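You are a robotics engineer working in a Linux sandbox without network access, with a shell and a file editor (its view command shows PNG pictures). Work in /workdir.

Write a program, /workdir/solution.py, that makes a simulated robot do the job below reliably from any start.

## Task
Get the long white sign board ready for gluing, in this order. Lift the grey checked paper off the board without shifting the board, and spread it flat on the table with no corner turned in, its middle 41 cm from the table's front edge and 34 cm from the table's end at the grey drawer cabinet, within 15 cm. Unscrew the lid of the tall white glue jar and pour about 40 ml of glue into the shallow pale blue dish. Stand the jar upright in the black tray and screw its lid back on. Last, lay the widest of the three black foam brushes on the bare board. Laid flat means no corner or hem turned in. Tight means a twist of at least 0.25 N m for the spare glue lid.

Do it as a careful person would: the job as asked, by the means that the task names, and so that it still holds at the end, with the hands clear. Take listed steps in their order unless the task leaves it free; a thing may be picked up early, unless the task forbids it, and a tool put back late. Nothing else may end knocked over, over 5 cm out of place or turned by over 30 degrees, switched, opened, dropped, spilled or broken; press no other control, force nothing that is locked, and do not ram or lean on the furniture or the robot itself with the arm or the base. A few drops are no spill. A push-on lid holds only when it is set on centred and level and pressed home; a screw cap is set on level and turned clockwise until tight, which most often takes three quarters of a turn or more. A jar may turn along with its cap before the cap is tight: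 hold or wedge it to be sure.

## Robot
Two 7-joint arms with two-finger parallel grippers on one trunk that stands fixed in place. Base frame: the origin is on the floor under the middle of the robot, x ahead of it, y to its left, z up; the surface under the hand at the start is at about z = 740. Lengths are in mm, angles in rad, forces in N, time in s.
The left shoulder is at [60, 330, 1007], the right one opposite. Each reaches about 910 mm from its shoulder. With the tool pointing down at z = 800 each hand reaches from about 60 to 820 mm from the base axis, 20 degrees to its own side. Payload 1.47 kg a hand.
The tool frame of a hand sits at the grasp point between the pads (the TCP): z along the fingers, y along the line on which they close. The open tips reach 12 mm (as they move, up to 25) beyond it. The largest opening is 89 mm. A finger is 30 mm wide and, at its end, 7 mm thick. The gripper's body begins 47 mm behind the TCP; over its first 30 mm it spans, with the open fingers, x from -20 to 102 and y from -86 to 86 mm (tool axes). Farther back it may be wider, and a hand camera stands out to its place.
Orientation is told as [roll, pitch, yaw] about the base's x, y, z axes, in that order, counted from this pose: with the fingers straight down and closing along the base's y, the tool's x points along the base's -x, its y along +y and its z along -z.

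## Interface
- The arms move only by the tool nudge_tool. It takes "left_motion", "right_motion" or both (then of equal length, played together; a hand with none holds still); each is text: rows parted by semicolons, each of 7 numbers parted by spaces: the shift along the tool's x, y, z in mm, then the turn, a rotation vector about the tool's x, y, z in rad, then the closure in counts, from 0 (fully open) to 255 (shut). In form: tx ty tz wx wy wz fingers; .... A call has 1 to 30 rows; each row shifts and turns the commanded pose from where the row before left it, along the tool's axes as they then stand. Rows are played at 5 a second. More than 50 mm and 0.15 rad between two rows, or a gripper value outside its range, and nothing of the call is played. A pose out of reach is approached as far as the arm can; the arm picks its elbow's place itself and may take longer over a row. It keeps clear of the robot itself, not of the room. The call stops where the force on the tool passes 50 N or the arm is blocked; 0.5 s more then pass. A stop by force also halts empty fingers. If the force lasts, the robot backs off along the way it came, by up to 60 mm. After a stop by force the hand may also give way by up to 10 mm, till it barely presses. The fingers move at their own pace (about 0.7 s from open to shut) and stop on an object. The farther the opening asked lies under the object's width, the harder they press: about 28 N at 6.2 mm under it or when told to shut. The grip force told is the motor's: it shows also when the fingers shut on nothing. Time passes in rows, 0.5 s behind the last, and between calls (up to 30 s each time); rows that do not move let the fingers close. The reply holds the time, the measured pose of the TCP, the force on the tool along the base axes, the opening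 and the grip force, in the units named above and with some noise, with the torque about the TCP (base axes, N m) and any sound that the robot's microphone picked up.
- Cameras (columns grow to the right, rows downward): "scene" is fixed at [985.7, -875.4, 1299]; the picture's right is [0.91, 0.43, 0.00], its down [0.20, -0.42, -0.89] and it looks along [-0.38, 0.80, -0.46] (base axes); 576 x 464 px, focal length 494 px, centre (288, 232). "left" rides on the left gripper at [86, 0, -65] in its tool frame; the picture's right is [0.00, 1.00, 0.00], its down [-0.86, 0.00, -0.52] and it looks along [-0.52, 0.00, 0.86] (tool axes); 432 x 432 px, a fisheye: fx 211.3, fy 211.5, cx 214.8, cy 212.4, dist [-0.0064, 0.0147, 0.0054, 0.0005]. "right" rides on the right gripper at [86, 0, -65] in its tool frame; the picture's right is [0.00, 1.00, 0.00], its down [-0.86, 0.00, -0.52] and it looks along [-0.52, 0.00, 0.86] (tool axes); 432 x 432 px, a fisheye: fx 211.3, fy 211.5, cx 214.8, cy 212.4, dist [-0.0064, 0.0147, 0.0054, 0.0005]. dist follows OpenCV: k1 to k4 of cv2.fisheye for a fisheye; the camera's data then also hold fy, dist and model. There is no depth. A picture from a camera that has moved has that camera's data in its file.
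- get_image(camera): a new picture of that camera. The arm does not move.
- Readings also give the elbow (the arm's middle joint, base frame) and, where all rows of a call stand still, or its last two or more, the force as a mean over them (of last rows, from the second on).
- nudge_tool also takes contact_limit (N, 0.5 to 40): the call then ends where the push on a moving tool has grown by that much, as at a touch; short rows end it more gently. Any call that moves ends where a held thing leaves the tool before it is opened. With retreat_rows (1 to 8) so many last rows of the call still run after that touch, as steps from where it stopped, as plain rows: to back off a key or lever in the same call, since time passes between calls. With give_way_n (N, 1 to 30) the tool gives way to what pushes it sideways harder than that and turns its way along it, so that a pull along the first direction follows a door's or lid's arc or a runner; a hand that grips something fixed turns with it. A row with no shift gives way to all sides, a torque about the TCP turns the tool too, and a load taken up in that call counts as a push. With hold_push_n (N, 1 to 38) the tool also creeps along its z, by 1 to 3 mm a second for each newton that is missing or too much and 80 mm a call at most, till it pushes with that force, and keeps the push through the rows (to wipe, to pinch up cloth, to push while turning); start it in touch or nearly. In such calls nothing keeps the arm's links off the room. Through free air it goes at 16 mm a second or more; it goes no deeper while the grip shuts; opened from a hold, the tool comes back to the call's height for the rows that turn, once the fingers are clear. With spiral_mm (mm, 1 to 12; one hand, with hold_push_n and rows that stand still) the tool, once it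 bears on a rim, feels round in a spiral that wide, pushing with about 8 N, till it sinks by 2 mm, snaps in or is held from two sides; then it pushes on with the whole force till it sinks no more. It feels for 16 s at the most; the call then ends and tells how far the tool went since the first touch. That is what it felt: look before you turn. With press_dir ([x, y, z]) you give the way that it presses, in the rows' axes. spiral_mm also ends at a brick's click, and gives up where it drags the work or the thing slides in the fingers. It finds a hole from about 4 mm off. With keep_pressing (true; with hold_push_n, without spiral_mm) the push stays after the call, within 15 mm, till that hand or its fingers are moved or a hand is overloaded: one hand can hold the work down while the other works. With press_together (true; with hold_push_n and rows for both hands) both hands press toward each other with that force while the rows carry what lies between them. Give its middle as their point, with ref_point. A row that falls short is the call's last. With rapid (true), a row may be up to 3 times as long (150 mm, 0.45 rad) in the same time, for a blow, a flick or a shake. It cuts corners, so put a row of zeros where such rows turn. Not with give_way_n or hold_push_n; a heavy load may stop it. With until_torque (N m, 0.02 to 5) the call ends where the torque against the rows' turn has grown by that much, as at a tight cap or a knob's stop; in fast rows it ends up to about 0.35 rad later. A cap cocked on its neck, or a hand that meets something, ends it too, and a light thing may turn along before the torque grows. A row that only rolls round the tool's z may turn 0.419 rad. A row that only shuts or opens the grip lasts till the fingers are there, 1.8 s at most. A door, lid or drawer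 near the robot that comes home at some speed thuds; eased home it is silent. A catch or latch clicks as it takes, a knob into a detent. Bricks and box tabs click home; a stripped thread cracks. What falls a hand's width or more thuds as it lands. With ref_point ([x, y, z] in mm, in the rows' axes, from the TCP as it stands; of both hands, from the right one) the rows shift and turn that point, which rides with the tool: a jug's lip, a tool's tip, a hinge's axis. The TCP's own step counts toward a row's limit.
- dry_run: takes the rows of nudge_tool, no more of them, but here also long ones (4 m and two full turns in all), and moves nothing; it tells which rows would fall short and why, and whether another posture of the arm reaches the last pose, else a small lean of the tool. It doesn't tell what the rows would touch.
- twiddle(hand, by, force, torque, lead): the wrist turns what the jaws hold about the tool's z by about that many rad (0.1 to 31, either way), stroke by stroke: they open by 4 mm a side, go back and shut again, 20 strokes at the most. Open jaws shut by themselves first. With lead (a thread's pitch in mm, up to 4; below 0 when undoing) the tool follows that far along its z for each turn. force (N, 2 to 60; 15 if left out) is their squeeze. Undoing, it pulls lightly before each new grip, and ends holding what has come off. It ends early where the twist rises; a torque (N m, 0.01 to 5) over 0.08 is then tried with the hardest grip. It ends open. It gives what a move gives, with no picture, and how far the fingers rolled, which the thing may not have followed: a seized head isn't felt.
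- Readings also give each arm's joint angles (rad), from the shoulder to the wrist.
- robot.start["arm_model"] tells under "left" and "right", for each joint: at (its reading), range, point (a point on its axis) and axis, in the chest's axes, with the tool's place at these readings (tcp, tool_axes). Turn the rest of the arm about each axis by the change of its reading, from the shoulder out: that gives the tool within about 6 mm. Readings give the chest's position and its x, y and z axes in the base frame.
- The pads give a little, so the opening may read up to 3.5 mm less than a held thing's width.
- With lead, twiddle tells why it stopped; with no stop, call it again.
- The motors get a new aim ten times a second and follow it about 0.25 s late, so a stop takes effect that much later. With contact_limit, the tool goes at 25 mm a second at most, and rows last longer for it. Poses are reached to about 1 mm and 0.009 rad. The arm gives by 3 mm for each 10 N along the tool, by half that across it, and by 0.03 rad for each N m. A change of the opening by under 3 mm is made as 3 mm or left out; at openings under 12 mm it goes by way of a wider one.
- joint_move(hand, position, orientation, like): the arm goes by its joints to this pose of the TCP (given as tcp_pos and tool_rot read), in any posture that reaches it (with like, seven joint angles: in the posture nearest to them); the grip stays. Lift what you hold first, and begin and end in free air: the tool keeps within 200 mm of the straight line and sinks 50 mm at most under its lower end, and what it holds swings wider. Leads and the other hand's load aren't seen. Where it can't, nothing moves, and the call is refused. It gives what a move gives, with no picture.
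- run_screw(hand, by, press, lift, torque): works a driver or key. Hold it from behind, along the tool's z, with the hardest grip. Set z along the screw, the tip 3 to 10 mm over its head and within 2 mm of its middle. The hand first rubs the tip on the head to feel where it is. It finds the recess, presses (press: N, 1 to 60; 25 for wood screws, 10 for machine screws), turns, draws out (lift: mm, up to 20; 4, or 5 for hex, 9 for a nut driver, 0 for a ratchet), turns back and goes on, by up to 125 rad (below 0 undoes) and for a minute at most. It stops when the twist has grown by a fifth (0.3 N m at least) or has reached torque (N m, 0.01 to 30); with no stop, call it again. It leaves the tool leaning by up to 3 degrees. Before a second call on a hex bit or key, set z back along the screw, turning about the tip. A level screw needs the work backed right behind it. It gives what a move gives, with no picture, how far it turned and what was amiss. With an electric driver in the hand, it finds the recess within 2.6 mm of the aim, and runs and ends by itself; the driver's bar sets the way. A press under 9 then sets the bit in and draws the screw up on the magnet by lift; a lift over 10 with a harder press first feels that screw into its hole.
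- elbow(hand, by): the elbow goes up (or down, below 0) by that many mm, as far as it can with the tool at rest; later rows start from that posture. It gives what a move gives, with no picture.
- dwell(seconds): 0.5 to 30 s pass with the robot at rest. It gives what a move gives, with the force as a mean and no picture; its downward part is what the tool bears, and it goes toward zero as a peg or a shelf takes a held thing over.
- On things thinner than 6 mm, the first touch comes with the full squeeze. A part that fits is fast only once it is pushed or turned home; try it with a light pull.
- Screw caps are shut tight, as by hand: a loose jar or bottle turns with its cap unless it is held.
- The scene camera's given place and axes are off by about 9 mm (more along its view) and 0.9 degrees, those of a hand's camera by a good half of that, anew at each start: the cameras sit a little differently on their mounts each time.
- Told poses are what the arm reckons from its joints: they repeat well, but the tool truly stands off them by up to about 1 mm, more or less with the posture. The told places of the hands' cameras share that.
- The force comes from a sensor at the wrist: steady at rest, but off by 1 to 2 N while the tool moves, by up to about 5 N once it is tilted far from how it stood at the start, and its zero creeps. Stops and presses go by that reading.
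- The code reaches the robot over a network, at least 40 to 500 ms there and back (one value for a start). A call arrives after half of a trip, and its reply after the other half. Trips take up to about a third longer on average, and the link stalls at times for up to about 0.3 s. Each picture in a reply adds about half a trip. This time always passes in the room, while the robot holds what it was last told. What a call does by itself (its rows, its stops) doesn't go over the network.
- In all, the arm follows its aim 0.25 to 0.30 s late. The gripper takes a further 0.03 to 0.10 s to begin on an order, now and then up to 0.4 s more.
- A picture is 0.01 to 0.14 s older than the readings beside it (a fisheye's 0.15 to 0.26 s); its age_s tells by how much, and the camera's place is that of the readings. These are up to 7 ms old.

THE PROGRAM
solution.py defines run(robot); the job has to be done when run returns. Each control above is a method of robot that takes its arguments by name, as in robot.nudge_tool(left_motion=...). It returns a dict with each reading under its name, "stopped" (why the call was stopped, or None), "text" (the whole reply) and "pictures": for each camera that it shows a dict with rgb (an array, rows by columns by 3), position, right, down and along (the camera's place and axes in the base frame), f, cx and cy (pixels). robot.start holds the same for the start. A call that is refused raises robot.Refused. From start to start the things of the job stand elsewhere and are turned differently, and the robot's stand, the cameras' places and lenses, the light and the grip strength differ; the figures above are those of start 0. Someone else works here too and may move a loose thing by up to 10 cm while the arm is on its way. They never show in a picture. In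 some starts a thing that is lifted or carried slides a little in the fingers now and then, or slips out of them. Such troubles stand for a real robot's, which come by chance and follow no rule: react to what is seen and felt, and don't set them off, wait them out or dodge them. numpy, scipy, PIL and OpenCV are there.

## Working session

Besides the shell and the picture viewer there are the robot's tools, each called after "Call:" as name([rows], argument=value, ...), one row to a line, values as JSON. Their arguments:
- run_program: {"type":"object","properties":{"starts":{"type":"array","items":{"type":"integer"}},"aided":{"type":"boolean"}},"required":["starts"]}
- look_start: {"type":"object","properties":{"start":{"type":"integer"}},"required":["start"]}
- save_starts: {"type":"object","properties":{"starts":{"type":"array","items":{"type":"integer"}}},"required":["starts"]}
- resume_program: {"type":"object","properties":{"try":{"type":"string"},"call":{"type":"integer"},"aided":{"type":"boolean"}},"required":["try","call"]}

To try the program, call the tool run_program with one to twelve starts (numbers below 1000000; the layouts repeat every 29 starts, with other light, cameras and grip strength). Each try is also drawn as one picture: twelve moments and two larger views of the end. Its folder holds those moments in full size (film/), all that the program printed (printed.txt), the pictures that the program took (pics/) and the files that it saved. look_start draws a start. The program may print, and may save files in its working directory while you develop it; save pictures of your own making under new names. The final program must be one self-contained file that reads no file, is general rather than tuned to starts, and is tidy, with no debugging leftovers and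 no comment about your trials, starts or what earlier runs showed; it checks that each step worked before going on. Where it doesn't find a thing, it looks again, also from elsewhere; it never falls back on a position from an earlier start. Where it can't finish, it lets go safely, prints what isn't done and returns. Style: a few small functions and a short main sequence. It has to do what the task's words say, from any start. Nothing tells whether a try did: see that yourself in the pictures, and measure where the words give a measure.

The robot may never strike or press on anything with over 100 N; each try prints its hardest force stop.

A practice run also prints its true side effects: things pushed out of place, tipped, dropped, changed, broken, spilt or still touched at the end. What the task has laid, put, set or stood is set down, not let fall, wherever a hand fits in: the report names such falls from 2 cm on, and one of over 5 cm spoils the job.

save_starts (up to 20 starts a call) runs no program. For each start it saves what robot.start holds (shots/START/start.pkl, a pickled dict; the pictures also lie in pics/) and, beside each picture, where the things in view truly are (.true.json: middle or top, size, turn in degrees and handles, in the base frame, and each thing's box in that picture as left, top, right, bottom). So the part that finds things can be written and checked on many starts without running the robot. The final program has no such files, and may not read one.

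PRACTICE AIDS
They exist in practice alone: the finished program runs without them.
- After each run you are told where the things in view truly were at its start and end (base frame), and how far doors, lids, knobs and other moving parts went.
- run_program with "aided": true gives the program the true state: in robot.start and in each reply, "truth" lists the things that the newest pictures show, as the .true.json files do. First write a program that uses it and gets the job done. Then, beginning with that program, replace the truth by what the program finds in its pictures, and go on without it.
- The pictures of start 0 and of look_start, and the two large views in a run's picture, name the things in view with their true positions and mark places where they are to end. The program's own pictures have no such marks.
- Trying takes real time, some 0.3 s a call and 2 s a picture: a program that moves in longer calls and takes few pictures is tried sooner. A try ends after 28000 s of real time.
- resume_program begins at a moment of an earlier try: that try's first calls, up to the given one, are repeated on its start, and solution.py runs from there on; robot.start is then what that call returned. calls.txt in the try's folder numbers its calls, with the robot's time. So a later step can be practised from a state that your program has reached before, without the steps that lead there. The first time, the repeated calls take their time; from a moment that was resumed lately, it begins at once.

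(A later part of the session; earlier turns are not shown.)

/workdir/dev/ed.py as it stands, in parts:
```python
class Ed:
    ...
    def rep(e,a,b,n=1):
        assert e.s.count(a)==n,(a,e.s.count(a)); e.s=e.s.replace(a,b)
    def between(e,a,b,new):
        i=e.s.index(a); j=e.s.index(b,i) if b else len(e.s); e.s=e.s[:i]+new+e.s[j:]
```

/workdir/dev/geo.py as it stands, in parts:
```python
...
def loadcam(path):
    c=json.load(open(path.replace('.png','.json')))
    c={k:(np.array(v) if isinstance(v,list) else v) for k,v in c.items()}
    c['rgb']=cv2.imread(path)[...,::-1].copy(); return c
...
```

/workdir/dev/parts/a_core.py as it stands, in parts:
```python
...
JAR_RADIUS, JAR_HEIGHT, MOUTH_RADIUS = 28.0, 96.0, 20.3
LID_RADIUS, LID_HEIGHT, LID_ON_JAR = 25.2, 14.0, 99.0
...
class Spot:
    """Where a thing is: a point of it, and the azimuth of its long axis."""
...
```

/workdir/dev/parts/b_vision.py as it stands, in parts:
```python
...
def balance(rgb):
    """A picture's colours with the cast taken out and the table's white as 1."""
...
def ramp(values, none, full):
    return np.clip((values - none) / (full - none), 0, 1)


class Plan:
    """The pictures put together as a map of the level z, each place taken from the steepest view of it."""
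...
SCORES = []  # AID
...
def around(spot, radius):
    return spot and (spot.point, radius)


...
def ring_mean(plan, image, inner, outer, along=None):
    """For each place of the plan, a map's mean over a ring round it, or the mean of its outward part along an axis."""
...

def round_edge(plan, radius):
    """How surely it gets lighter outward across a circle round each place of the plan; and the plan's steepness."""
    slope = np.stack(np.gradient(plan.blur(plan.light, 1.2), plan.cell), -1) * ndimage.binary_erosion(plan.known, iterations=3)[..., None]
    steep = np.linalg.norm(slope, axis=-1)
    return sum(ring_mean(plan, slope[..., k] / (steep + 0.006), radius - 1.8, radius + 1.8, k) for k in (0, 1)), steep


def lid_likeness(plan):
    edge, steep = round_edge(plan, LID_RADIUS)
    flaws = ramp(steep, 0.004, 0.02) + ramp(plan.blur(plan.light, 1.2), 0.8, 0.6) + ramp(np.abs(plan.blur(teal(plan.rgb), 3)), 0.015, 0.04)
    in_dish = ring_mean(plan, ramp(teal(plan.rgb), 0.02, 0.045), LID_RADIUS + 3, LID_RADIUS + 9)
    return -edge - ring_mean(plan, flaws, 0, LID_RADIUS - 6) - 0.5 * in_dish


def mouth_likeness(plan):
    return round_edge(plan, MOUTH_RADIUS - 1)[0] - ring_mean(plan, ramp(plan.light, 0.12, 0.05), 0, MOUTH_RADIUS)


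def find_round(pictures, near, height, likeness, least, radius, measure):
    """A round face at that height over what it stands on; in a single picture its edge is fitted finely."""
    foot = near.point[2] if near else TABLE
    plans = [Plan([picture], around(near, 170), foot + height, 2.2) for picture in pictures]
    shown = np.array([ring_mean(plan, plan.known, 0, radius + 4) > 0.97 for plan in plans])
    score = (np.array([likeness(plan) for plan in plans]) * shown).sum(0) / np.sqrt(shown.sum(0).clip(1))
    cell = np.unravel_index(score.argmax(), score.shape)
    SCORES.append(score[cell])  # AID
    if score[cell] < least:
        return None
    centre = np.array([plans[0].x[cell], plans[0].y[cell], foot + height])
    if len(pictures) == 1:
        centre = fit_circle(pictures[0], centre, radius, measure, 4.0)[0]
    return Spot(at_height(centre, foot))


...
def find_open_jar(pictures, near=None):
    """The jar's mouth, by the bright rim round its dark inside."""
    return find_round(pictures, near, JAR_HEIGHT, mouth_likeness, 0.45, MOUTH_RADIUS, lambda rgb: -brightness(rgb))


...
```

```bash
cd /workdir; sed -n 346,680p dev/parts/c_steps.py; cat dev/parts/z_aid.py; cat dev/build.sh
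```

```text
        held = lid_resists(turner, idle, rows + roll_rows(-STROKE, SHUT, -PITCH * STROKE / (2 * np.pi)))
        log(bench, "pull", turner.width, turner.force - idle, turner.p[2])  # AID
        if not held and not turner.touch(above(turner.pose, 16), 6):
            turner.expect(2 * LID_RADIUS, "lid")
            turner.carry("lid")
            bench.jar_open = True
            turner.rise()
            return True
        rows = [(3 * UP, STILL, SHUT)] + regrip_rows(STROKE)
    raise Trouble("the lid does not come off")


def fetch_lid(bench):
    """Picks the lid up from the table, with the other hand off the jar meanwhile."""
    turner = bench.turner
    step_back(bench)
    bench.locate("lid")
    p = sight(bench, turner, "lid") + (LID_HEIGHT + LID_GRIP - LID_ON_JAR) * UP
    options = [(turner, 0, [(at_height(p, TRAVEL), pointing(azimuth)), (p, pointing(azimuth))]) for azimuth in np.arange(12) * np.pi / 6]
    grip_lid(turner, bench.go(options, bench.things(), LID_OPENING)[1][1])
    turner.carry("lid")
    turner.rise()


def seat_lid(bench):
    """Sets the lid on the jar's neck, feeling round for it if it lands on the rim, and grips it anew."""
    turner, seat = bench.turner, above(over_jar(bench, 2), PITCH)
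    turner.move(above(seat, 24), within=0.5)
    bench.look(bench.holder), bench.look(turner)  # AID
    turner.touch(above(seat, -4), 3)
    log(bench, "lid set", turner.p - seat[0], turner.width); bench.robot.tell("spare glue lid", "spare glue jar")  # AID
    if turner.p[2] > seat[0][2] + 2.5:
        turner.fingers(SHUT, SHUT, SHUT, hold_push_n=8, spiral_mm=6)
        log(bench, "spiral", turner.p - seat[0]); bench.robot.tell("spare glue lid")  # AID
    turner.release(56, LID_OPENING)
    bench.spots["lid"] = Spot(at_height(seat[0], TABLE))
    turner.move(seat, step=4, within=0.7)
    idle = turner.feel()
    turner.grip(2 * LID_RADIUS, "lid")
    bench.jar_open = False
    return idle


def lid_is_tight(turner, free_moment):
    """Turns on by very little at a time and reads the twist."""
    for _ in range(6):
        turner.play(roll_rows(0.03, SHUT) + [(STILL, STILL, SHUT)] * 2)
        print("      twist", turner.moment - free_moment)  # AID
        if (turner.moment - free_moment)[2] > 0.36:
            return True
    return False


def tighten(bench):
    """Turns the gripped lid clockwise stroke by stroke. Gives the angle after which it was tight, or None."""
    turner, free_moment, turned = bench.turner, bench.turner.moment, 0.0
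    while turned < 11:
        start = turner.rot
        sink = min(PITCH * STROKE / (2 * np.pi), turner.p[2] - TRAY_FLOOR - LID_GRIP)
        stopped = turner.play(roll_rows(STROKE, SHUT, sink, 0.1), until_torque=0.45)
        turner.expect(2 * LID_RADIUS, "lid")
        tight = stopped and lid_is_tight(turner, free_moment)
        stroke = Rotation.from_matrix(start.T @ turner.rot).as_rotvec()[2]
        turned += max(stroke, 0.2)
        log(bench, "screw", turned, turner.p[2], turner.width, stopped and stopped[:20])  # AID
        if tight:
            return turned
        turner.play(regrip_rows(-stroke))
    return None


def screw_on(bench):
    """Screws the lid on tight and takes both hands off the jar. A lid that sits askew is taken off again."""
    if bench.jar_open and not bench.turner.holds:
        fetch_lid(bench)
    hold_jar(bench)
    turner, fresh = bench.turner, bench.jar_open
    idle = seat_lid(bench) if fresh else grip_lid(turner, over_jar(bench, 2))
    turned = tighten(bench)
    bench.look(bench.holder); bench.robot.tell("spare glue lid", "spare glue jar")  # AID
    sound = turned and turned > 2.5 * fresh and lid_resists(turner, idle)
    turner.release(56, LID_OPENING)
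    if not sound:
        unscrew(bench)
        return False
    bench.park(turner)
    set_down(bench, bench.holder)
    return True


# ---------------------------------------------------------------- carrying the open jar

JAR_TILTS, JAR_KEEPS = (40, 50, 55, 60, 65, 70, 78, 84, 90, 96), (163, 150, 141, 130, 114, 94, 61, 38, 19, 5)


def pour_options(bench, dish):
    holder = bench.holder
    return [(holder, 0.1 * abs(azimuth - holder.azimuth),
             [raised(holder.pose, CARRY)] + [pour_pose(holder, dish, azimuth, tilt) for tilt in (0, 1.7)])
            for azimuth in hold_azimuths(holder)]


def stand_options(bench, tray):
    holder, foot, options = bench.holder, at_height(tray, TRAY_FLOOR), []
    for azimuth, room in zip(hold_azimuths(holder), lid_rooms(bench, holder, foot)):
        stand = hold_pose(foot, azimuth)
        if room > 0:
            options.append((holder, 0.05 * abs(azimuth - holder.azimuth) - 2 * room, [raised(holder.pose, CARRY), raised(stand, CARRY), stand]))
    return options


def watch(bench, point, aside, height):
    """The turning hand's camera looks at point past the jar that hangs over it."""
    holder, along = bench.holder, heading(bench.holder.azimuth)
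    in_the_way = [[*(holder.p - back * along)[:2], 70, CARRY + 130] for back in (90, 190)]
    in_the_way += [[*(point - holder.sign * side * np.cross(UP, along))[:2], 35, CARRY + 45] for side in (0, 50, 90)]
    options = []
    for offset, twist, up in itertools.product((0, -0.4, 0.4), (-1.8, -1.57, -1.2, 1.2, 1.57, 1.8), (height, height + 40)):
        azimuth = holder.azimuth + aside + offset
        rot = pointing(azimuth + twist)
        pose = at_height(point, TABLE + up) + 0.68 * up * heading(azimuth) - rot @ CAMERA_MOUNT, rot
        options.append((bench.turner, abs(offset) + up / 100 + 0.3 * abs(twist), [pose]))
    bench.go(options, bench.things(jar=False) + in_the_way, 2 * LID_RADIUS)


def bring_jar(bench, name, options):
    """Carries the jar over the dish or the tray and has the other hand see that this is still there."""
    hold_jar(bench)
    holder, point = bench.holder, bench.spots[name].point
    bench.park(bench.turner)
    path = rank(options(bench, point), bench.things(jar=False), 2 * JAR_RADIUS, from_here=True)[0][1]
    holder.move(*path[:2], step=14, swing=0.07)
    for aside, height in ((0, 190), (0.9, 280), (-0.9, 280)):
        watch(bench, point, aside, height)
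        seen = bench.glance(bench.turner, name)
        if seen and not aside and apart(seen.point, point) < 20:
            return seen.point
        if seen:
            raise Trouble("the %s has been moved" % name)
    bench.survey(name)
    raise Trouble("the %s has been moved" % name)


def pour(bench):
    """Tips the jar by small steps till the puddle shows how much has run, then by the angle that gives the rest."""
    holder, dish = bench.holder, bring_jar(bench, "dish", pour_options)
    azimuth = holder.azimuth

    def tip(degrees, seconds):
        holder.move(pour_pose(holder, dish, azimuth, np.radians(degrees)), swing=0.06)
        bench.robot.dwell(seconds=seconds)
        ml = glue_in_dish(bench.look(bench.turner), dish)
        log(bench, "puddle", degrees, ml, SCORES[-1] if ml else "")  # AID
        return ml

    try:
        for bench.tilted in np.arange(max(bench.tilted, 45), JAR_TILTS[-1], 3):
            poured = tip(bench.tilted, 0.8)
            if poured > 1 and (poured := tip(bench.tilted, 2.5)) > 7:
                break
        else:
            raise Trouble("no glue shows in the dish")
        keep = np.interp(bench.tilted, JAR_TILTS, JAR_KEEPS) - max(GLUE_ML - poured, 0)
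        bench.tilted = np.interp(keep, JAR_KEEPS[::-1], JAR_TILTS[::-1])
        tip(bench.tilted, 5)
        if tip(45, 2) < 22:
            raise Trouble("there is too little glue in the dish")
    finally:
        holder.move(pour_pose(holder, dish, azimuth, 0), swing=0.1)
    return True


def stand_jar(bench):
    """Sets the jar down in the tray, lets it find its feet and grips it anew."""
    holder, foot = bench.holder, at_height(bring_jar(bench, "tray", stand_options), TRAY_FLOOR)
    stand = hold_pose(foot, holder.azimuth)
    bench.turner.rise()
    holder.move(raised(stand, CARRY), above(stand, 25), step=8)
    if not holder.touch(above(stand, -8), 2):
        raise Trouble("the jar does not come to stand")
    log(bench, "stood", holder.p - stand[0], holder.joints)  # AID
    bench.spots["jar"] = Spot(foot)
    holder.release(58, 62, 66)
    holder.move(stand, within=0.7)
    holder.grip(2 * JAR_RADIUS - 1, "jar")
    holder.carry("jar")
    return True


# ---------------------------------------------------------------- brush

BRUSH_OPENING, HANDLE, BRUSH_ENDS = 36.0, 10.0, (-100.0, 65.0)


def brush_pose(brush, flip, lean):
    """The fingers round a lying brush's handle, a little behind its neck."""
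    rot = pointing(brush.azimuth + flip, lean)
    return brush.point + 2 * UP - 25 * heading(brush.azimuth) - rot @ [-15 * np.sign(lean), 0, 25], rot


def on_board(point, board):
    return np.all(np.abs(turn(-board.azimuth * UP) @ (point - board.point))[:2] < np.array(BOARD_SIZE) / 2)


def lay_options(hand, take, brush, board):
    """The ways within reach to lay a brush on the board, once it is gripped in the pose take."""
    options = []
    for way, skew, along, sway in itertools.product((0, np.pi), (0, -0.4, 0.4, -0.75, 0.75), (-130, -65, 0, 65, 130), (0, -0.3, 0.3)):
        azimuth = board.azimuth + way + skew
        neck = at_height(board.point, BOARD_TOP) + along * heading(board.azimuth) + 12 * heading(azimuth)
        swing = turn(sway * heading(azimuth)) @ turn((azimuth - brush.azimuth) * UP)
        lay = neck + swing @ (take[0] - brush.point), swing @ take[1]
        if hand.arm.excess(above(lay, 60)) < -10:
            options.append((hand, abs(skew) + 2 * abs(sway) + abs(along) / 500, [above(lay, 60), lay]))
    return options


def move_brush(bench):
    """Takes the brush by its handle and lays it on the board, unless it has been laid there."""
    board, brush = bench.locate("board", 400), bench.locate("brush")
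    if bench.brush_laid and all(on_board(brush.point + end * heading(brush.azimuth), board) for end in BRUSH_ENDS):
        return True
    brush.point[2], options = BOARD_TOP if on_board(brush.point, board) else TABLE, []
    for hand, flip, lean in itertools.product(bench.hands, (0, np.pi), (0, 0.3, 0.5)):
        take = brush_pose(brush, flip, lean)
        costs = [option[1] for option in lay_options(hand, take, brush, board)]
        if len(costs) > 3:
            options.append((hand, lean + min(costs), [above(take, 130), take]))
    hand, (lift, take) = bench.go(options, bench.things(), BRUSH_OPENING)
    lays = lay_options(hand, take, brush, board)
    take = take[0] + at_height(bench.confirm(hand, "brush").point - brush.point, 0), take[1]
    hand.opening = BRUSH_OPENING
    hand.move(above(take, 20))
    hand.touch(take)
    hand.grip(HANDLE, "brush")
    hand.carry("brush")
    bench.brush_laid = False
    hand.move(lift, step=12)
    lay = bench.go(lays, bench.things(), HANDLE)[1][1]
    log(bench, "brush plan", hand.side, take[0], take[1][:, 2], lay[0], lay[1][:, 2])  # AID
    bench.spots["brush"] = Spot(at_height(lay[0], TABLE))
    hand.move(above(lay, 20))
    hand.touch(above(lay, -8), 2)
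    log(bench, "brush down", hand.width, hand.p - lay[0])  # AID
    hand.release(14, 18, 22, 22)
    bench.brush_laid = True
    hand.move(above(lay, 40), step=10)


# ---------------------------------------------------------------- the job

def look_round(bench):
    bench.survey("corner", "paper", "tray", "dish", "jar", "brush")
    bench.spots["board"] = bench.spots["paper"]
    return True


def in_the_air(bench, hand):
    """Whether the hand bears a load that does not stand on anything."""
    standing = hand is bench.holder and hand.holds == "jar" and hand.p[2] < TRAY_FLOOR + HOLD_HEIGHT + 3
    return hand.holds and not standing


def set_down(bench, hand):
    """Lowers any load onto the bare table, lets go and takes the hand up."""
    if in_the_air(bench, hand):
        place = next(bench.free_places(hand.p, 40), hand.p)
        hand.move((at_height(place, hand.p[2]), hand.rot), step=14)
        hand.touch(raised(hand.pose, TABLE + 15), 2)
        bench.spots[hand.holds] = Spot(at_height(place, TABLE))
    if hand.width > 0.7 and hand.p[2] < TRAVEL - 25:
        hand.release(*np.linspace(hand.width + 4, min(hand.width + 34, OPEN), 4))
    hand.rise()


def step_back(bench):
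    """Frees the hands for a new attempt; only the loose lid and the lifted open jar stay in them."""
    for hand in sorted(bench.hands, key=lambda hand: hand is bench.holder):
        if not (bench.jar_open and in_the_air(bench, hand)):
            set_down(bench, hand)
        if hand in bench.free_hands():
            bench.park(hand)


def insist(bench, step, tries=7):
    """Repeats a step till it reports that its work is done."""
    bench.setbacks, reason, failed = 0, "it does not stay as it should", False
    for _ in range(tries):
        try:
            if failed:
                step_back(bench)
            failed = False
            if step(bench):
                return
        except (Trouble, bench.robot.Refused) as trouble:
            log(bench, "TROUBLE " + step.__name__, str(trouble)[:200])  # AID
            bench.setbacks, reason, failed = bench.setbacks + 1, str(trouble), True
            if isinstance(trouble, Dropped):
                bench.spots[trouble.name] = Spot(at_height(trouble.point, TABLE))
    raise Trouble(reason)


def let_go(bench):
    """Leaves both hands empty and clear of the table."""
    for hand in sorted(bench.hands, key=lambda hand: hand is bench.holder):
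        try:
            set_down(bench, hand)
            bench.park(hand)
        except (Trouble, bench.robot.Refused) as trouble:
            print("The %s hand is not clear: %s" % (hand.side, trouble))


STEPS = ((look_round, "find the things"), (move_paper, "spread the paper on the table"), (unscrew, "unscrew the lid"),
         (pour, "pour the glue"), (stand_jar, "stand the jar in the tray"), (screw_on, "screw the lid on"),
         (move_brush, "lay the brush on the board"))


def run(robot):
    robot = Logged(robot)  # AID
    bench = Bench(robot)
    for index, (step, _) in enumerate(STEPS):
        if step.__name__ in SKIP: continue  # AID
        try:
            insist(bench, step)
        except Trouble as trouble:
            print("Not done (%s): %s." % (trouble, ", ".join(words for _, words in STEPS[index:])))
            break
    let_go(bench)


WATCHED = ("long gingham paper", "long sign board", "spare glue jar", "spare glue lid", "glue dish", "black drip tray", "wide foam brush")


class Logged:
    def __init__(s, robot):
        s.r = robot; s.start = robot.start; s.Refused = robot.Refused; s.now = 0.0; s.n = 0; s.last = {}; s.truth = {}
    def tell(s, *names):
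        for n in names:
            t = s.truth.get(n, {}); print('      true', n, t.get('centre'), t.get('yaw'), t.get('tilt'), t.get('foot_top_z'))
    def miss(s, name, spot):
        if spot is None: return name + ':NONE'
        t = s.truth.get(dict(paper=WATCHED[0], board=WATCHED[1], jar=WATCHED[2], lid=WATCHED[3], dish=WATCHED[4], tray=WATCHED[5], brush=WATCHED[6]).get(name))
        if t is None: return '%s@(%.0f %.0f)' % (name, *spot.point[:2])
        c = np.array(t['centre']) + (45 * heading(np.radians(t['yaw'])) if name == 'brush' else 0)
        return '%s(%+.1f %+.1f)' % (name, *(spot.point - c)[:2])
    def __getattr__(s, name):
        f = getattr(s.r, name)
        def call(**kw):
            reply = f(**kw); s.n += 1; s.now = reply.get('time_s', s.now)
            st = reply.get('stopped')
            if st and 'changed by as much' not in st: print('   call', s.n, name, 'STOP', st[:200])
            for k, v in reply.items():
                if 'sound' in k or 'hear' in k or 'micro' in k: print('   call', s.n, k, v)
            for t in (reply.get('truth') or []) if 'left_tcp_pos' in reply else []:
                if t['name'] in WATCHED and 'centre' in t:
                    s.truth[t['name']] = t
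                    c = np.array(t['centre']); now = [c]
                    for side in ('left', 'right'):
                        rot = Rotation.from_euler("xyz", reply[side + "_tool_rot"]).as_matrix() @ STRAIGHT_DOWN
                        now.append((c - reply[side + '_tcp_pos']) @ rot)
                    old = s.last.get(t['name']); s.last[t['name']] = now
                    if old is not None and min(np.linalg.norm(a - b) for a, b in zip(old, now)) > (25 if 'paper' in t['name'] else 2.5):
                        k = 1 + (np.linalg.norm(now[2]) < np.linalg.norm(now[1]))
                        print('   call %d %s MOVED %s' % (s.n, name, t['name']), old[0], '->', c, 'tilt', t.get('tilt'), 'in hand', np.round(old[k], 0), '->', np.round(now[k], 0))
            return reply
        return call
SKIP=()
#!/bin/bash
cd /workdir/dev/parts
if [ "$1" = truth ]; then cat a_core.py b_vision.py b_truth.py c_steps.py z_aid.py $2 > /workdir/solution.py; else cat a_core.py b_vision.py c_steps.py z_aid.py $2 > /workdir/solution.py; fi
python3 -m py_compile /workdir/solution.py
```

```bash
cd /workdir; cat dev/fake.py; cat dev/t5.py; cat dev/vis.py; cat dev/geo.py; cat dev/ed.py
```

```text
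import sys,time,io,contextlib; sys.path.insert(0,'/workdir/dev')
from geo import start,truth
import vis
exec(open('/workdir/solution.py').read())
np.set_printoptions(linewidth=200,suppress=True,precision=2)
class Refused(Exception): pass
import os; KEYS=os.environ.get('KEYS','TROUBLE,hold plan').split(',')
CLUT=[(643,-439,75,36),(737,-430,40,119),(818,-412,55,115),(1025,155,42,92),(910,-440,48,45)]
class Fake:
    Refused=Refused
    def __init__(s,n,rng=None):
        s.start=start(n); s.W={k:Spot(v.point.copy(),v.azimuth) for k,v in vis.true_spots(n).items()}
        off=s.W['corner'].point-[225,510,740]; s.clut=np.array([[x+off[0],y+off[1],r,740+h] for x,y,r,h in CLUT])
        s.A={k:Kinematics(s.start,k) for k in('left','right')}; s.q={k:np.array(s.start[k+'_joint angles']) for k in s.A}
        s.w={k:89. for k in s.A}; s.held={k:None for k in s.A}; s.t=0; s.lid=6.2; s.lidoff=False; s.tilt=0; s.mz=0; s.gap=99; s.fz=0; s.rng=rng; s.moved=set(); s.calls=0
    def fk(s,k):
        p,r,j,_=s.A[k].forward(s.q[k][None]); return p[0],r[0],j
    def reply(s,stopped=None):
        o={'stopped':stopped,'time_s':s.t}; s.calls+=1
        for k in s.A:
            p,r,_=s.fk(k); o.update({k+'_tcp_pos':p,k+'_tool_rot':Rotation.from_matrix(r@STRAIGHT_DOWN).as_euler('xyz'),k+'_joint angles':s.q[k],k+'_width':s.w[k],
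                k+'_ft_force':[0,0,-4. if s.held[k]=='lid' and s.lid>0 else 0],k+'_moment':[0,0,0.5 if s.held[k]=='lid' and s.lid>=6.2 else 0]})
        return o
    def mover(s,k,p):
        if s.rng is None: return
        for name in ('jar','brush','dish','tray'):
            need={'dish':s.held[k]=='jar' and s.lidoff and s.tilt<0.5,'tray':s.held[k]=='jar' and s.tilt>1}.get(name,not any(s.held.values()) and s.tilt==0 if name=='jar' else s.tilt>1 and not any(s.held.values()))
            if name not in s.moved and need and apart(p,s.W[name].point)<200 and p[2]<1000:
                s.moved.add(name)
                if s.rng.random()<0.5:
                    for _ in range(30):
                        c=s.W[name].point+s.rng.uniform(40,100)*heading(s.rng.uniform(0,6.3)); R=dict(jar=30,brush=70,dish=53,tray=80)
                        if c[0]>s.W['corner'].point[0]+R[name]*.7 and all(apart(c,s.W[o].point)>R[name]+R[o] for o in R if o!=name) and all(apart(c,t)>t[2]+R[name] for t in s.clut) and not np.all(np.abs(turn(-s.W['board'].azimuth*UP)@(c-s.W['board'].point))[:2]<np.array(BOARD_SIZE)/2+R[name]):
                            print('   ** moved',name,s.W[name].point,c); s.W[name].point=c; break
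    def nudge_tool(s,left_motion=None,right_motion=None,**o):
        k='left' if left_motion else 'right'; p,r,_=s.fk(k); s.t+=0.8
        for row in (left_motion or right_motion).split(';'):
            v=np.array(row.split(),float); assert np.linalg.norm(v[:3])<=50 and np.linalg.norm(v[3:6])<=(0.419 if abs(v[3])+abs(v[4])<1e-6 else 0.15),v
            s.t+=0.2; p2,r2=p+r@v[:3],r@turn(v[3:6]); h=s.held[k]; stop=None
            floor={'jar':(744 if apart(p2,s.W['tray'].point)<60 else 740)+59,'shut':740+LID_GRIP,'lid':744+LID_GRIP+3 if s.lidoff and apart(p2,s.W['jar'].point)<9 else 0}.get(h,740+24*-r2[2,2])
            if 'contact_limit' in o and p2[2]<floor and v[:3]@r.T@UP<0: p2[2]=floor; stop='changed by as much'
            p,r=p2,r2; q,j,ok=s.A[k].solve(s.q[k][None],p[None],r[None],12); s.q[k]=q[0]
            s.gap=min(s.gap,clearance(p[None],r[None],j,s.w[k],s.clut)[0]); s.mover(k,p)
            w=np.interp(v[6],[0,50,100,150,200,230,255],[88.8,72,54.1,36.8,18.9,9.9,0])
            if h=='lid' and not s.lidoff:
                s.lid+=v[5]
                if s.lid>=6.2: s.lid=6.2; stop='torque' if 'until_torque' in o else None
                if s.lid<=0 and p[2]>740+LID_GRIP+15: s.lidoff=True; s.lid=0
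            if h=='lid' and not s.lidoff and apart(p,s.W['jar'].point)>12 or h=='lid' and s.lid>5 and p[2]>744+LID_GRIP+12: s.held[k]=h='shut'
            if h=='jar': s.tilt=max(s.tilt,np.arccos(np.clip(r[2,0]/.985,-1,1))); s.W['jar'].point=at_height(p+10*heading(azimuth_of(r[:,2])),740)
            if h=='shut': s.W['jar'].point=at_height(p,740)
            if h in('paper','brush'): s.W[h].point=at_height(p+r@s.rel[0],740); s.W[h].azimuth=azimuth_of(r@s.rel[1])
            size={'jar':55,'lid':50,'shut':50,'paper':1.6,'brush':10}
            if h and w>size[h]:
                if h=='lid' and s.lidoff and apart(p,s.W['jar'].point)<9: s.lidoff=False
                s.held[k]=h=None
            if not h:
                c='jar' if apart(p,s.W['jar'].point)<20 and r[2,2]>-.3 and p[2]<820 else 'lid' if apart(p,s.W['jar'].point)<8 and p[2]<865 else 'brush' if apart(p,s.W['brush'].point)<50 and p[2]<790 else 'paper' if apart(p,s.W['paper'].point)<160 and p[2]<790 else None
                if c and w<size[c]:
                    s.held[k]=h=c
                    if c in s.W: s.rel=((s.W[c].point-p)@r,heading(s.W[c].azimuth)@r)
            s.w[k]=size[h] if h else w
            if stop: return s.reply(stop)
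        return s.reply()
    def joint_move(s,hand,position,orientation,like):
        r=Rotation.from_euler('xyz',orientation).as_matrix()@STRAIGHT_DOWN; q,j,ok=s.A[hand].solve(np.array([like]),np.array([position]),r[None],40)
        if not ok[0]: raise Refused('no way')
        s.q[hand]=q[0]; s.t+=3; s.mover(hand,np.array(position)); return s.reply()
    def dwell(s,seconds): s.t+=seconds; return s.reply()
def setup(F):
    for name in FINDERS: FINDERS[name]=(lambda name:lambda pics,near=None:(SCORES.append(1),Spot(F.W[name].point.copy(),F.W[name].azimuth))[1])(name)
    Bench.look=lambda b,h:None
    Bench.find=lambda b,name,pics,near=None:(SCORES.append(1),Spot(at_height(F.W[name].point,near.point[2] if near else 740),F.W[name].azimuth))[1]
    globals()['glue_in_dish']=lambda p,d:max(0,100-np.interp(np.degrees(F.tilt),JAR_TILTS,JAR_KEEPS))
    def free(b,near,gap):
        def box(p,sp,size): return np.linalg.norm((np.abs((turn(-sp.azimuth*UP)@(p-sp.point))[:2])-np.array(size)/2).clip(0))
        for radius,az in itertools.product((50,90,130,180),np.arange(12)*np.pi/6):
            p=at_height(near,TABLE)+radius*heading(az); W=F.W
            if min(box(p,W['tray'],TRAY_SIZE),box(p,W['paper'],PAPER_SIZE),box(p,W['board'],BOARD_SIZE),box(p,W['brush'],(200,50)),apart(p,W['dish'].point)-53,p[0]-W['corner'].point[0],*[apart(p,c)-c[2] for c in F.clut])>gap: yield p
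    Bench.free_places=free
if __name__=='__main__':
    seed=int(sys.argv[1]); ns=[int(a) for a in sys.argv[2:]] or range(29)
    for n in ns:
        F=Fake(n,np.random.default_rng(seed*100+n) if seed else None); setup(F); t0=time.time(); buf=io.StringIO()
        with contextlib.redirect_stdout(buf): run(F)
        L=buf.getvalue().splitlines()
        if len(ns)==1: print('\n'.join(L))
        print(n,'t%.0f calls %d cpu%.0f gap%.0f'%(F.t,F.calls,time.time()-t0,F.gap),*[l.split(None,2)[2][:60] for l in L if any(w in l for w in KEYS)],*[l for l in L if 'Not done' in l or 'not clear' in l],sep=' | ',flush=True)
from sv import *
def toolrot(p):
    r,d,a=[np.array(p[k]) for k in ('right','down','along')]
    c,s=np.cos(CAMERA_PITCH),np.sin(CAMERA_PITCH)
    return np.stack([-c*d-s*a,r,-s*d+c*a],1)
ims=[]; JX,JY=[float(x) for x in [l for l in open('runs/018_start21/printed.txt') if 'calibrated' in l][-1].split('[')[2].split()[:2]]
for d,side,(a,b,c,m),jar,mouth in (('018_start0','right',(19,21,36,156),(439,-299),(342,-48)),('022_start102','right',(93,95,108,199),(353,-114),(328,-13)),('022_start102','right',(79,82,None,None),(289,-228),None),('022_start101','right',(97,99,113,None),(374,28),None),('018_start21','right',(32,35,50,166),(JX,JY),(286,-116))):
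    L=lambda n:loadcam('runs/%s/pics/%03d_%s.png'%(d,n,side))
    near=Spot(np.array([*jar,740.])+[5,5,0]); pa,pb=L(a),L(b); fa,fb=find_lid([pa],near),find_lid([pb],near)
    for q in (pa,pb): im=show(Plan([q],(np.array([*jar,0.]),45),839,0.25)); cv2.circle(im,(180,180),101,(0,0,255),1); ims.append(im)
    e=np.zeros(3); e[:2]=np.linalg.solve((toolrot(pb)-toolrot(pa))[:2,:2],(fb.point-fa.point)[:2])
    print(d,'raw',fa.point[:2]-jar,fb.point[:2]-jar,SCORES[-3::2],'cal',e,'->',(fb.point-toolrot(pb)@e)[:2]-jar)
    if c:
        p=L(c); p['position']=p['position']-toolrot(p)@e; f=find_lid([p],near); print('   held',f and f.point[:2]-jar,SCORES[-1])
    if m:
        p=L(m); p['position']=p['position']-toolrot(p)@e
        for R in (20.0,):
            MOUTH_RADIUS=R; import vis; vis.MOUTH_RADIUS=R
            f=find_mouth([p],Spot(np.array([*mouth,740.])+[3,-4,0])); print('   mouth',R,f and f.point[:2]-mouth,SCORES[-1])
        im=show(Plan([p],(np.array([*mouth,0.]),45),840,0.25)); cv2.circle(im,(180,180),82,(0,0,255),1); ims.append(im)
mont(ims,'v/a.png',5,0.8,range(20))
import sys,time,glob; sys.path.insert(0,'/workdir/dev')
from geo import start,truth,loadcam; from mont import mont
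exec(open('/workdir/dev/parts/a_core.py').read()+open('/workdir/dev/parts/b_vision.py').read())
np.set_printoptions(linewidth=200,suppress=True,precision=2)
def true_spots(s):
    T=truth(s%29 if s>=40 else s); o={}
    c=np.array(T['long gingham paper']['own_corners']); e=max([c[1]-c[0],c[2]-c[1]],key=np.linalg.norm); o['paper']=Spot(c.mean(0),azimuth_of(e))
    for k,n,x in (('board','long sign board',np.pi/2),('tray','black drip tray',np.pi/2),('dish','glue dish',0),('jar','spare glue jar',0)):
        o[k]=Spot(at_height(T[n]['centre'],TABLE),np.radians(T[n]['yaw'])+x)
    t=T['wide foam brush']; a=np.radians(t['yaw']); o['brush']=Spot(at_height(t['centre'],TABLE)+45*heading(a),a)
    g=T['left of the table_top']['top']; o['corner']=Spot(np.array([g[0]-410,g[1]+340,TABLE]))
    return o
def pic(p):
    p=dict(p); p['position']=np.array(p['position'],float); return p
def err(name,f,t):
    if f is None: return 999,9
    per={'brush':2*np.pi,'dish':1e-9,'jar':1e-9}.get(name,np.pi)
    return apart(f.point,t.point),abs((f.azimuth-t.azimuth+per/2)%per-per/2)
import numpy as np, cv2, json, pickle
from scipy.spatial.transform import Rotation as Rot
DOWN=np.diag([-1.,1.,-1.])
def project(cam,P):
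    P=np.asarray(P,float)-np.asarray(cam['position'])
    x,y,z=P@np.asarray(cam['right']),P@np.asarray(cam['down']),P@np.asarray(cam['along'])
    if 'dist' in cam:
        r=np.maximum(np.hypot(x,y),1e-9); t=np.arctan2(r,z); k=cam['dist']
        s=t*(1+k[0]*t**2+k[1]*t**4+k[2]*t**6+k[3]*t**8)/r
        return np.stack([cam['cx']+cam['f']*s*x,cam['cy']+cam['fy']*s*y],-1)
    z=np.maximum(z,1e-6)
    return np.stack([cam['cx']+cam['f']*x/z,cam['cy']+cam['f']*y/z],-1)
def ortho(cam,x0,x1,y0,y1,z,res):
    # picture: up=+x, left=+y
    xs=np.arange(x1,x0,-res); ys=np.arange(y1,y0,-res)
    X,Y=np.meshgrid(xs,ys,indexing='ij')
    uv=project(cam,np.stack([X,Y,np.full_like(X,z)],-1)).astype(np.float32)
    return cv2.remap(cam['rgb'],uv[...,0],uv[...,1],cv2.INTER_LINEAR)
def loadcam(path):
    c=json.load(open(path.replace('.png','.json')))
    c={k:(np.array(v) if isinstance(v,list) else v) for k,v in c.items()}
    c['rgb']=cv2.imread(path)[...,::-1].copy(); return c
def start(s): return pickle.load(open(f'/workdir/shots/{s}/start.pkl','rb'))
def truth(s):
    T={}
    for c in ['scene','left','right']:
        for t in json.load(open(f'/workdir/shots/{s}/pics/000_{c}.true.json'))['things']:
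            T[t['name']+('_top' if 'top' in t else '')]=t
    return T
class Ed:
    def __init__(e,name): e.p='/workdir/dev/'+name; e.s=open(e.p).read()
    def __enter__(e): return e
    def __exit__(e,t,*a):
        if t is None: open(e.p,'w').write(e.s)
    def rep(e,a,b,n=1):
        assert e.s.count(a)==n,(a,e.s.count(a)); e.s=e.s.replace(a,b)
    def between(e,a,b,new):
        i=e.s.index(a); j=e.s.index(b,i) if b else len(e.s); e.s=e.s[:i]+new+e.s[j:]
```

```bash
cd /workdir; cat dev/sv.py | head -40; cat > dev/t6.py <<'E'
from vis import *
def show(plan): return np.ascontiguousarray((plan.rgb.clip(0,1.2)*200).astype(np.uint8)[::-1,::-1,::-1])
ims=[]
for d,n,mouth in (('018_start0',156,(342,-48)),('022_start102',199,(328,-13)),('018_start21',166,(286,-116))):
    p=loadcam('runs/%s/pics/%03d_right.png'%(d,n)); p['rgb']=balance(p['rgb']); p['in_front']=[]
    near=Spot(np.array([*mouth,744.])+[3,-4,0])
    f=find_open_jar([p],near); print(d,f and f.point[:2]-mouth,SCORES[-1])
    plan=Plan([p],around(near,170),840,2.2); sc=mouth_likeness(plan)*(ring_mean(plan,plan.known,0,MOUTH_RADIUS+4)>0.97)
    sc2=sc*(np.hypot(plan.x-mouth[0],plan.y-mouth[1])>12); print('  next',sc2.max())
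    im=show(Plan([p],around(near,170),840,1.0)); ims.append(im)
    ims.append(cv2.resize(cv2.cvtColor((sc.clip(0,1)*255).astype(np.uint8)[::-1,::-1],cv2.COLOR_GRAY2BGR),im.shape[1::-1]))
cv2.imwrite('v/a.png',np.vstack([np.hstack(ims[::2]),np.hstack(ims[1::2])]))
E
PYTHONPATH=dev python3 dev/t6.py
```

```text
from vis import *
def survey(d,second=False):
    fs=sorted(f for f in glob.glob(d+'/pics/*.png') if '000_' not in f)
    if '022_' in d: fs=fs[int(second):12:2]
    return [loadcam(f) for f in fs[:6]]
def show(plan): return (plan.rgb[::-1,::-1,::-1].clip(0,1.2)*210*plan.known[::-1,::-1,None]).astype(np.uint8).copy()
RUNS=['runs/017_start0','runs/018_start21','runs/022_start101','runs/022_start102','runs/022_start103']
def layout(d): return int(d.split('start')[1])%29
if __name__=='__main__':
    for d in RUNS[2:]:
        print([ (round(a['rgb'][30:240,50:-50].mean()),round(b['rgb'][30:240,50:-50].mean())) for a,b in zip(survey(d),survey(d,True))])
    mont([show(Plan(survey(d),None,TABLE,3.0)) for d in RUNS[1:]],'v/a.png',2,1.2,RUNS[1:])Traceback (most recent call last):
  File "/workdir/dev/t6.py", line 1, in <module>
    from vis import *
  File "/workdir/dev/vis.py", line 2, in <module>
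    from geo import start,truth,loadcam; from mont import mont
    ^^^^^^^^^^^^^^^^^^^^^^^^^^^^^^^^^^^
  File "/workdir/dev/geo.py", line 1, in <module>
    import numpy as np, cv2, json, pickle
ModuleNotFoundError: No module named 'cv2'
```

```bash
cd /workdir; bash dev/build.sh dev; cd dev; (KEYS="TROUBLE" OMP_NUM_THREADS=1 python3 fake.py 0 > /tmp/f0.txt 2>&1 &  KEYS="TROUBLE" OMP_NUM_THREADS=1 python3 fake.py 1 > /tmp/f1.txt 2>&1; wait); cut -c1-220 /tmp/f0.txt; echo; cut -c1-260 /tmp/f1.txt
```

```text
0 | t320 calls 148 cpu5 gap45
1 | t319 calls 148 cpu4 gap88
2 | t345 calls 160 cpu4 gap92
3 | t322 calls 149 cpu4 gap92
4 | t316 calls 148 cpu4 gap87
5 | t320 calls 149 cpu4 gap99
6 | t319 calls 147 cpu4 gap56
7 | t318 calls 147 cpu4 gap88
8 | t321 calls 147 cpu4 gap97
9 | t314 calls 148 cpu4 gap26
10 | t318 calls 147 cpu4 gap99
11 | t321 calls 147 cpu4 gap72
12 | t321 calls 148 cpu4 gap99
13 | t323 calls 149 cpu4 gap84
14 | t318 calls 147 cpu4 gap99
15 | t319 calls 147 cpu5 gap99
16 | t316 calls 146 cpu4 gap97
17 | t320 calls 147 cpu4 gap83
18 | t322 calls 148 cpu4 gap98
19 | t323 calls 149 cpu4 gap98
20 | t319 calls 147 cpu4 gap81
21 | t345 calls 160 cpu4 gap79
22 | t320 calls 146 cpu4 gap42
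23 | t315 calls 148 cpu4 gap39
24 | t319 calls 148 cpu4 gap95
25 | t315 calls 147 cpu4 gap89
26 | t321 calls 148 cpu4 gap99
27 | t320 calls 148 cpu4 gap67
28 | t317 calls 147 cpu4 gap99

0 | t320 calls 148 cpu5 gap51
1 | t331 calls 153 cpu4 gap76 | TROUBLE pour the dish has been moved
2 | t369 calls 170 cpu5 gap92 | TROUBLE pour the dish has been moved | TROUBLE stand_jar the tray has been moved
3 | t334 calls 154 cpu4 gap92 | TROUBLE pour the dish has been moved
4 | t328 calls 153 cpu4 gap87 | TROUBLE stand_jar the tray has been moved
5 | t320 calls 149 cpu4 gap99
6 | t330 calls 152 cpu4 gap56 | TROUBLE stand_jar the tray has been moved
7 | t329 calls 152 cpu4 gap88 | TROUBLE stand_jar the tray has been moved
8 | t321 calls 147 cpu4 gap97
9 | t314 calls 148 cpu4 gap26
10 | t318 calls 147 cpu4 gap99
11 | t332 calls 152 cpu4 gap72 | TROUBLE pour the dish has been moved
12 | t345 calls 158 cpu4 gap99 | TROUBLE pour the dish has been moved | TROUBLE stand_jar the tray has been moved
13 | t335 calls 154 cpu4 gap84 | TROUBLE pour the dish has been moved
14 | t329 calls 152 cpu4 gap99 | TROUBLE stand_jar the tray has been moved
15 | t319 calls 147 cpu4 gap99
16 | t377 calls 171 cpu5 gap53 | TROUBLE unscrew the jar is not between the fingers | TROUBLE pour the dish has been moved | TROUBLE stand_jar the tray has been moved
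17 | t332 calls 152 cpu4 gap83 | TROUBLE stand_jar the tray has been moved
18 | t322 calls 148 cpu4 gap98
19 | t323 calls 149 cpu4 gap98
20 | t331 calls 152 cpu4 gap81 | TROUBLE stand_jar the tray has been moved
21 | t367 calls 170 cpu5 gap79 | TROUBLE pour the dish has been moved | TROUBLE stand_jar the tray has been moved
22 | t332 calls 151 cpu4 gap42 | TROUBLE stand_jar the tray has been moved
23 | t337 calls 158 cpu4 gap39 | TROUBLE pour the dish has been moved | TROUBLE stand_jar the tray has been moved
24 | t319 calls 148 cpu4 gap95
25 | t245 calls 105 cpu3 gap99 | TROUBLE pour the dish has been moved | TROUBLE stand_jar the tray has been moved | TROUBLE stand_jar no arm has a clear way there | TROUBLE stand_jar no arm has a clear way there | TROUBLE stand_jar no arm has a clear way there
26 | t334 calls 153 cpu4 gap91 | TROUBLE pour the dish has been moved
27 | t332 calls 153 cpu4 gap90 | TROUBLE pour the dish has been moved
28 | t330 calls 152 cpu4 gap99 | TROUBLE pour the dish has been moved
```

```bash
cd /workdir; python3 dev/t6.py; cd dev; OMP_NUM_THREADS=1 python3 fake.py 1 25 | cut -c1-200 | grep -v "pull\|puddle" | tail -30
```

```text
018_start0 [-3.09  2.29] 0.849170446395874
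  next 0.57968694
022_start102 [ 2.01 -3.88] 0.8729390501976013
  next 0.58752006
018_start21 [ 1.92 -5.16] 0.7314297556877136
  next 0.7010418
  18.0 #6 survey [1 1 1 1 1 1] corner@(225 460) paper@(956 -121) tray@(272 -265) dish@(480 -110) jar@(355 -71) brush@(426 -568)
  25.0 #9 glance right paper@(956 -121) 1
  29.6 #11 glance right paper@(956 -121) 1
  39.6 #15 paper lifted right 1.6 [ 0.45  0.17 -0.88]
  67.2 #26 glance left paper@(635 120) 1
  67.2 #26 hold plan right 0.51 1.7 [-1.07 -0.25  1.07  2.62  1.49  1.69 -2.53] [0. 0. 0.]
  70.2 #27 glance left jar@(355 -71) 1
  73.0 #28 glance left jar@(355 -71) 1
  73.0 #28 calibrated [0. 0. 0.] jar@(355 -71)
  87.6 #34 jar held 55 [-0.84  0.74  0.87  2.52  1.18  0.91 -2.87]
  90.6 #35 glance left jar@(355 -71) 1
   ** moved dish [ 480. -110.  740.] [506.97 -52.61 740.  ]
 139.4 #53 glance left dish@(507 -53) 1
 139.4 #53 TROUBLE pour the dish has been moved
 150.8 #58 glance left dish@(507 -53) 1
   ** moved tray [ 272. -265.  740.] [ 292.77 -349.29  740.  ]
 206.6 #92 glance left tray@(293 -349) 1
 206.6 #92 TROUBLE stand_jar the tray has been moved
 211.4 #94 TROUBLE stand_jar no arm has a clear way there
 211.4 #94 TROUBLE stand_jar no arm has a clear way there
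 211.4 #94 TROUBLE stand_jar no arm has a clear way there
 211.4 #94 TROUBLE stand_jar no arm has a clear way there
 211.4 #94 TROUBLE stand_jar no arm has a clear way there
 211.4 #94 TROUBLE stand_jar no arm has a clear way there
Not done (no arm has a clear way there): stand the jar in the tray, screw the lid on, lay the brush on the board.
25 | t245 calls 105 cpu4 gap99 | hold plan right 0.51 1.7 [-1.07 -0.25  1.07  2.62  1.49  1.6 | TROUBLE pour the dish has been moved | TROUBLE stand_jar the tray has been moved | TROUBLE stand_jar no 
```

View /workdir/v/a.png

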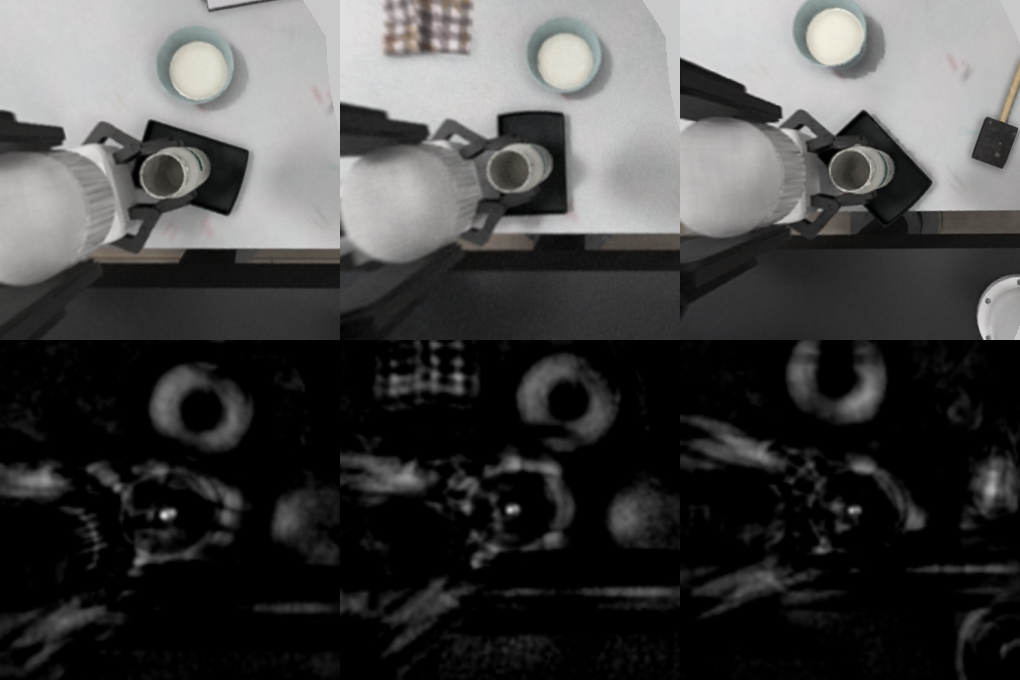

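```bash
cd /workdir; cat > dev/t7.py <<'E'
from vis import *
def show(plan): return np.ascontiguousarray((plan.rgb.clip(0,1.2)*200).astype(np.uint8)[::-1,::-1,::-1])
ims=[]
for d,n,mouth in (('018_start0',156,(342,-48)),('022_start102',199,(328,-13)),('018_start21',166,(286,-116))):
    p=loadcam('runs/%s/pics/%03d_right.png'%(d,n)); p['rgb']=balance(p['rgb']); p['in_front']=[]
    f=find_open_jar([p],Spot(np.array([*mouth,744.]))); c=f.point
    plan=Plan([p],(c,45),840,0.25); ims.append(show(plan)); r=np.hypot(plan.x-c[0],plan.y-c[1])
    print(d,[ (k,round(float(np.median(plan.light[(r>=k)&(r<k+1)])),2)) for k in (0,5,10,14,16,18,19,20,21,22,23,24,26)])
cv2.imwrite('v/a.png',np.hstack(ims))
E
python3 dev/t7.py; ls runs/023_start45/pics | tail -12; tail -5 runs/023_start45/calls.txt | cut -c1-200; grep -n "" runs/023_start45/calls.txt | sed -n 58,68p | cut -c1-150
```

```text
018_start0 [(0, 0.22), (5, 0.24), (10, 0.28), (14, 0.31), (16, 0.32), (18, 0.33), (19, 0.37), (20, 0.5), (21, 0.71), (22, 0.79), (23, 0.68), (24, 0.54), (26, 0.48)]
022_start102 [(0, 0.28), (5, 0.27), (10, 0.3), (14, 0.34), (16, 0.36), (18, 0.43), (19, 0.57), (20, 0.7), (21, 0.74), (22, 0.69), (23, 0.59), (24, 0.52), (26, 0.45)]
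018_start21 [(0, 0.23), (5, 0.24), (10, 0.3), (14, 0.34), (16, 0.35), (18, 0.38), (19, 0.56), (20, 0.79), (21, 0.75), (22, 0.59), (23, 0.45), (24, 0.43), (26, 0.38)]
024_left.json
024_left.png
041_left.json
041_left.png
045_right.json
045_right.png
047_right.json
047_right.png
053_left.json
053_left.png
061_right.json
061_right.png
78 181.2 s nudge_tool
79 187.8 s nudge_tool
80 189.8 s nudge_tool
81 192.3 s nudge_tool
82 193.5 s joint_move
58:58 135.2 s nudge_tool
59:59 139.7 s nudge_tool
60:60 144.2 s nudge_tool
61:61 145.8 s nudge_tool
62:62 147.5 s nudge_tool
63:63 149.9 s joint_move
64:64 153.4 s nudge_tool
65:65 156.8 s nudge_tool
66:66 158.5 s nudge_tool
67:67 159.7 s nudge_tool
68:68 160.9 s nudge_tool
```

View /workdir/v/a.png

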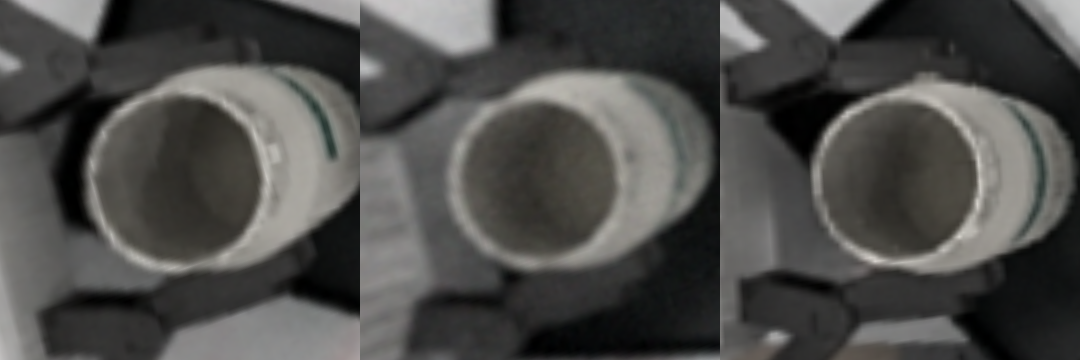

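```bash
cd /workdir; python3 - <<'E'
import sys; sys.path.insert(0,'dev')
from ed import Ed
with Ed('parts/b_vision.py') as e:
    e.rep('''def round_edge(plan, radius):
    """How surely it gets lighter outward across a circle round each place of the plan; and the plan's steepness."""''','''def round_edge(plan, radius, faint):
    """How surely it gets lighter outward across a circle round each place of the plan; and the plan's steepness."""''')
    e.rep('(steep + 0.006)','(steep + faint)')
    e.rep('round_edge(plan, LID_RADIUS)','round_edge(plan, LID_RADIUS, 0.006)')
    e.between('def mouth_likeness','def find_round','''def mouth_likeness(plan):
    edge, steep = round_edge(plan, MOUTH_RADIUS - 1, 0.015)
    return edge - ring_mean(plan, ramp(plan.light, 0.2, 0.14) + ramp(steep, 0.02, 0.05), 0, MOUTH_RADIUS - 5)


''')
E
python3 dev/t6.py; bash dev/build.sh dev
```

```text
018_start0 [-3.09  2.29] 0.726855993270874
  next 0.2333523
022_start102 [ 2.01 -3.88] 0.7648870944976807
  next 0.29643762
018_start21 [ 1.92 -5.16] 0.6378347873687744
  next 0.53923815
```

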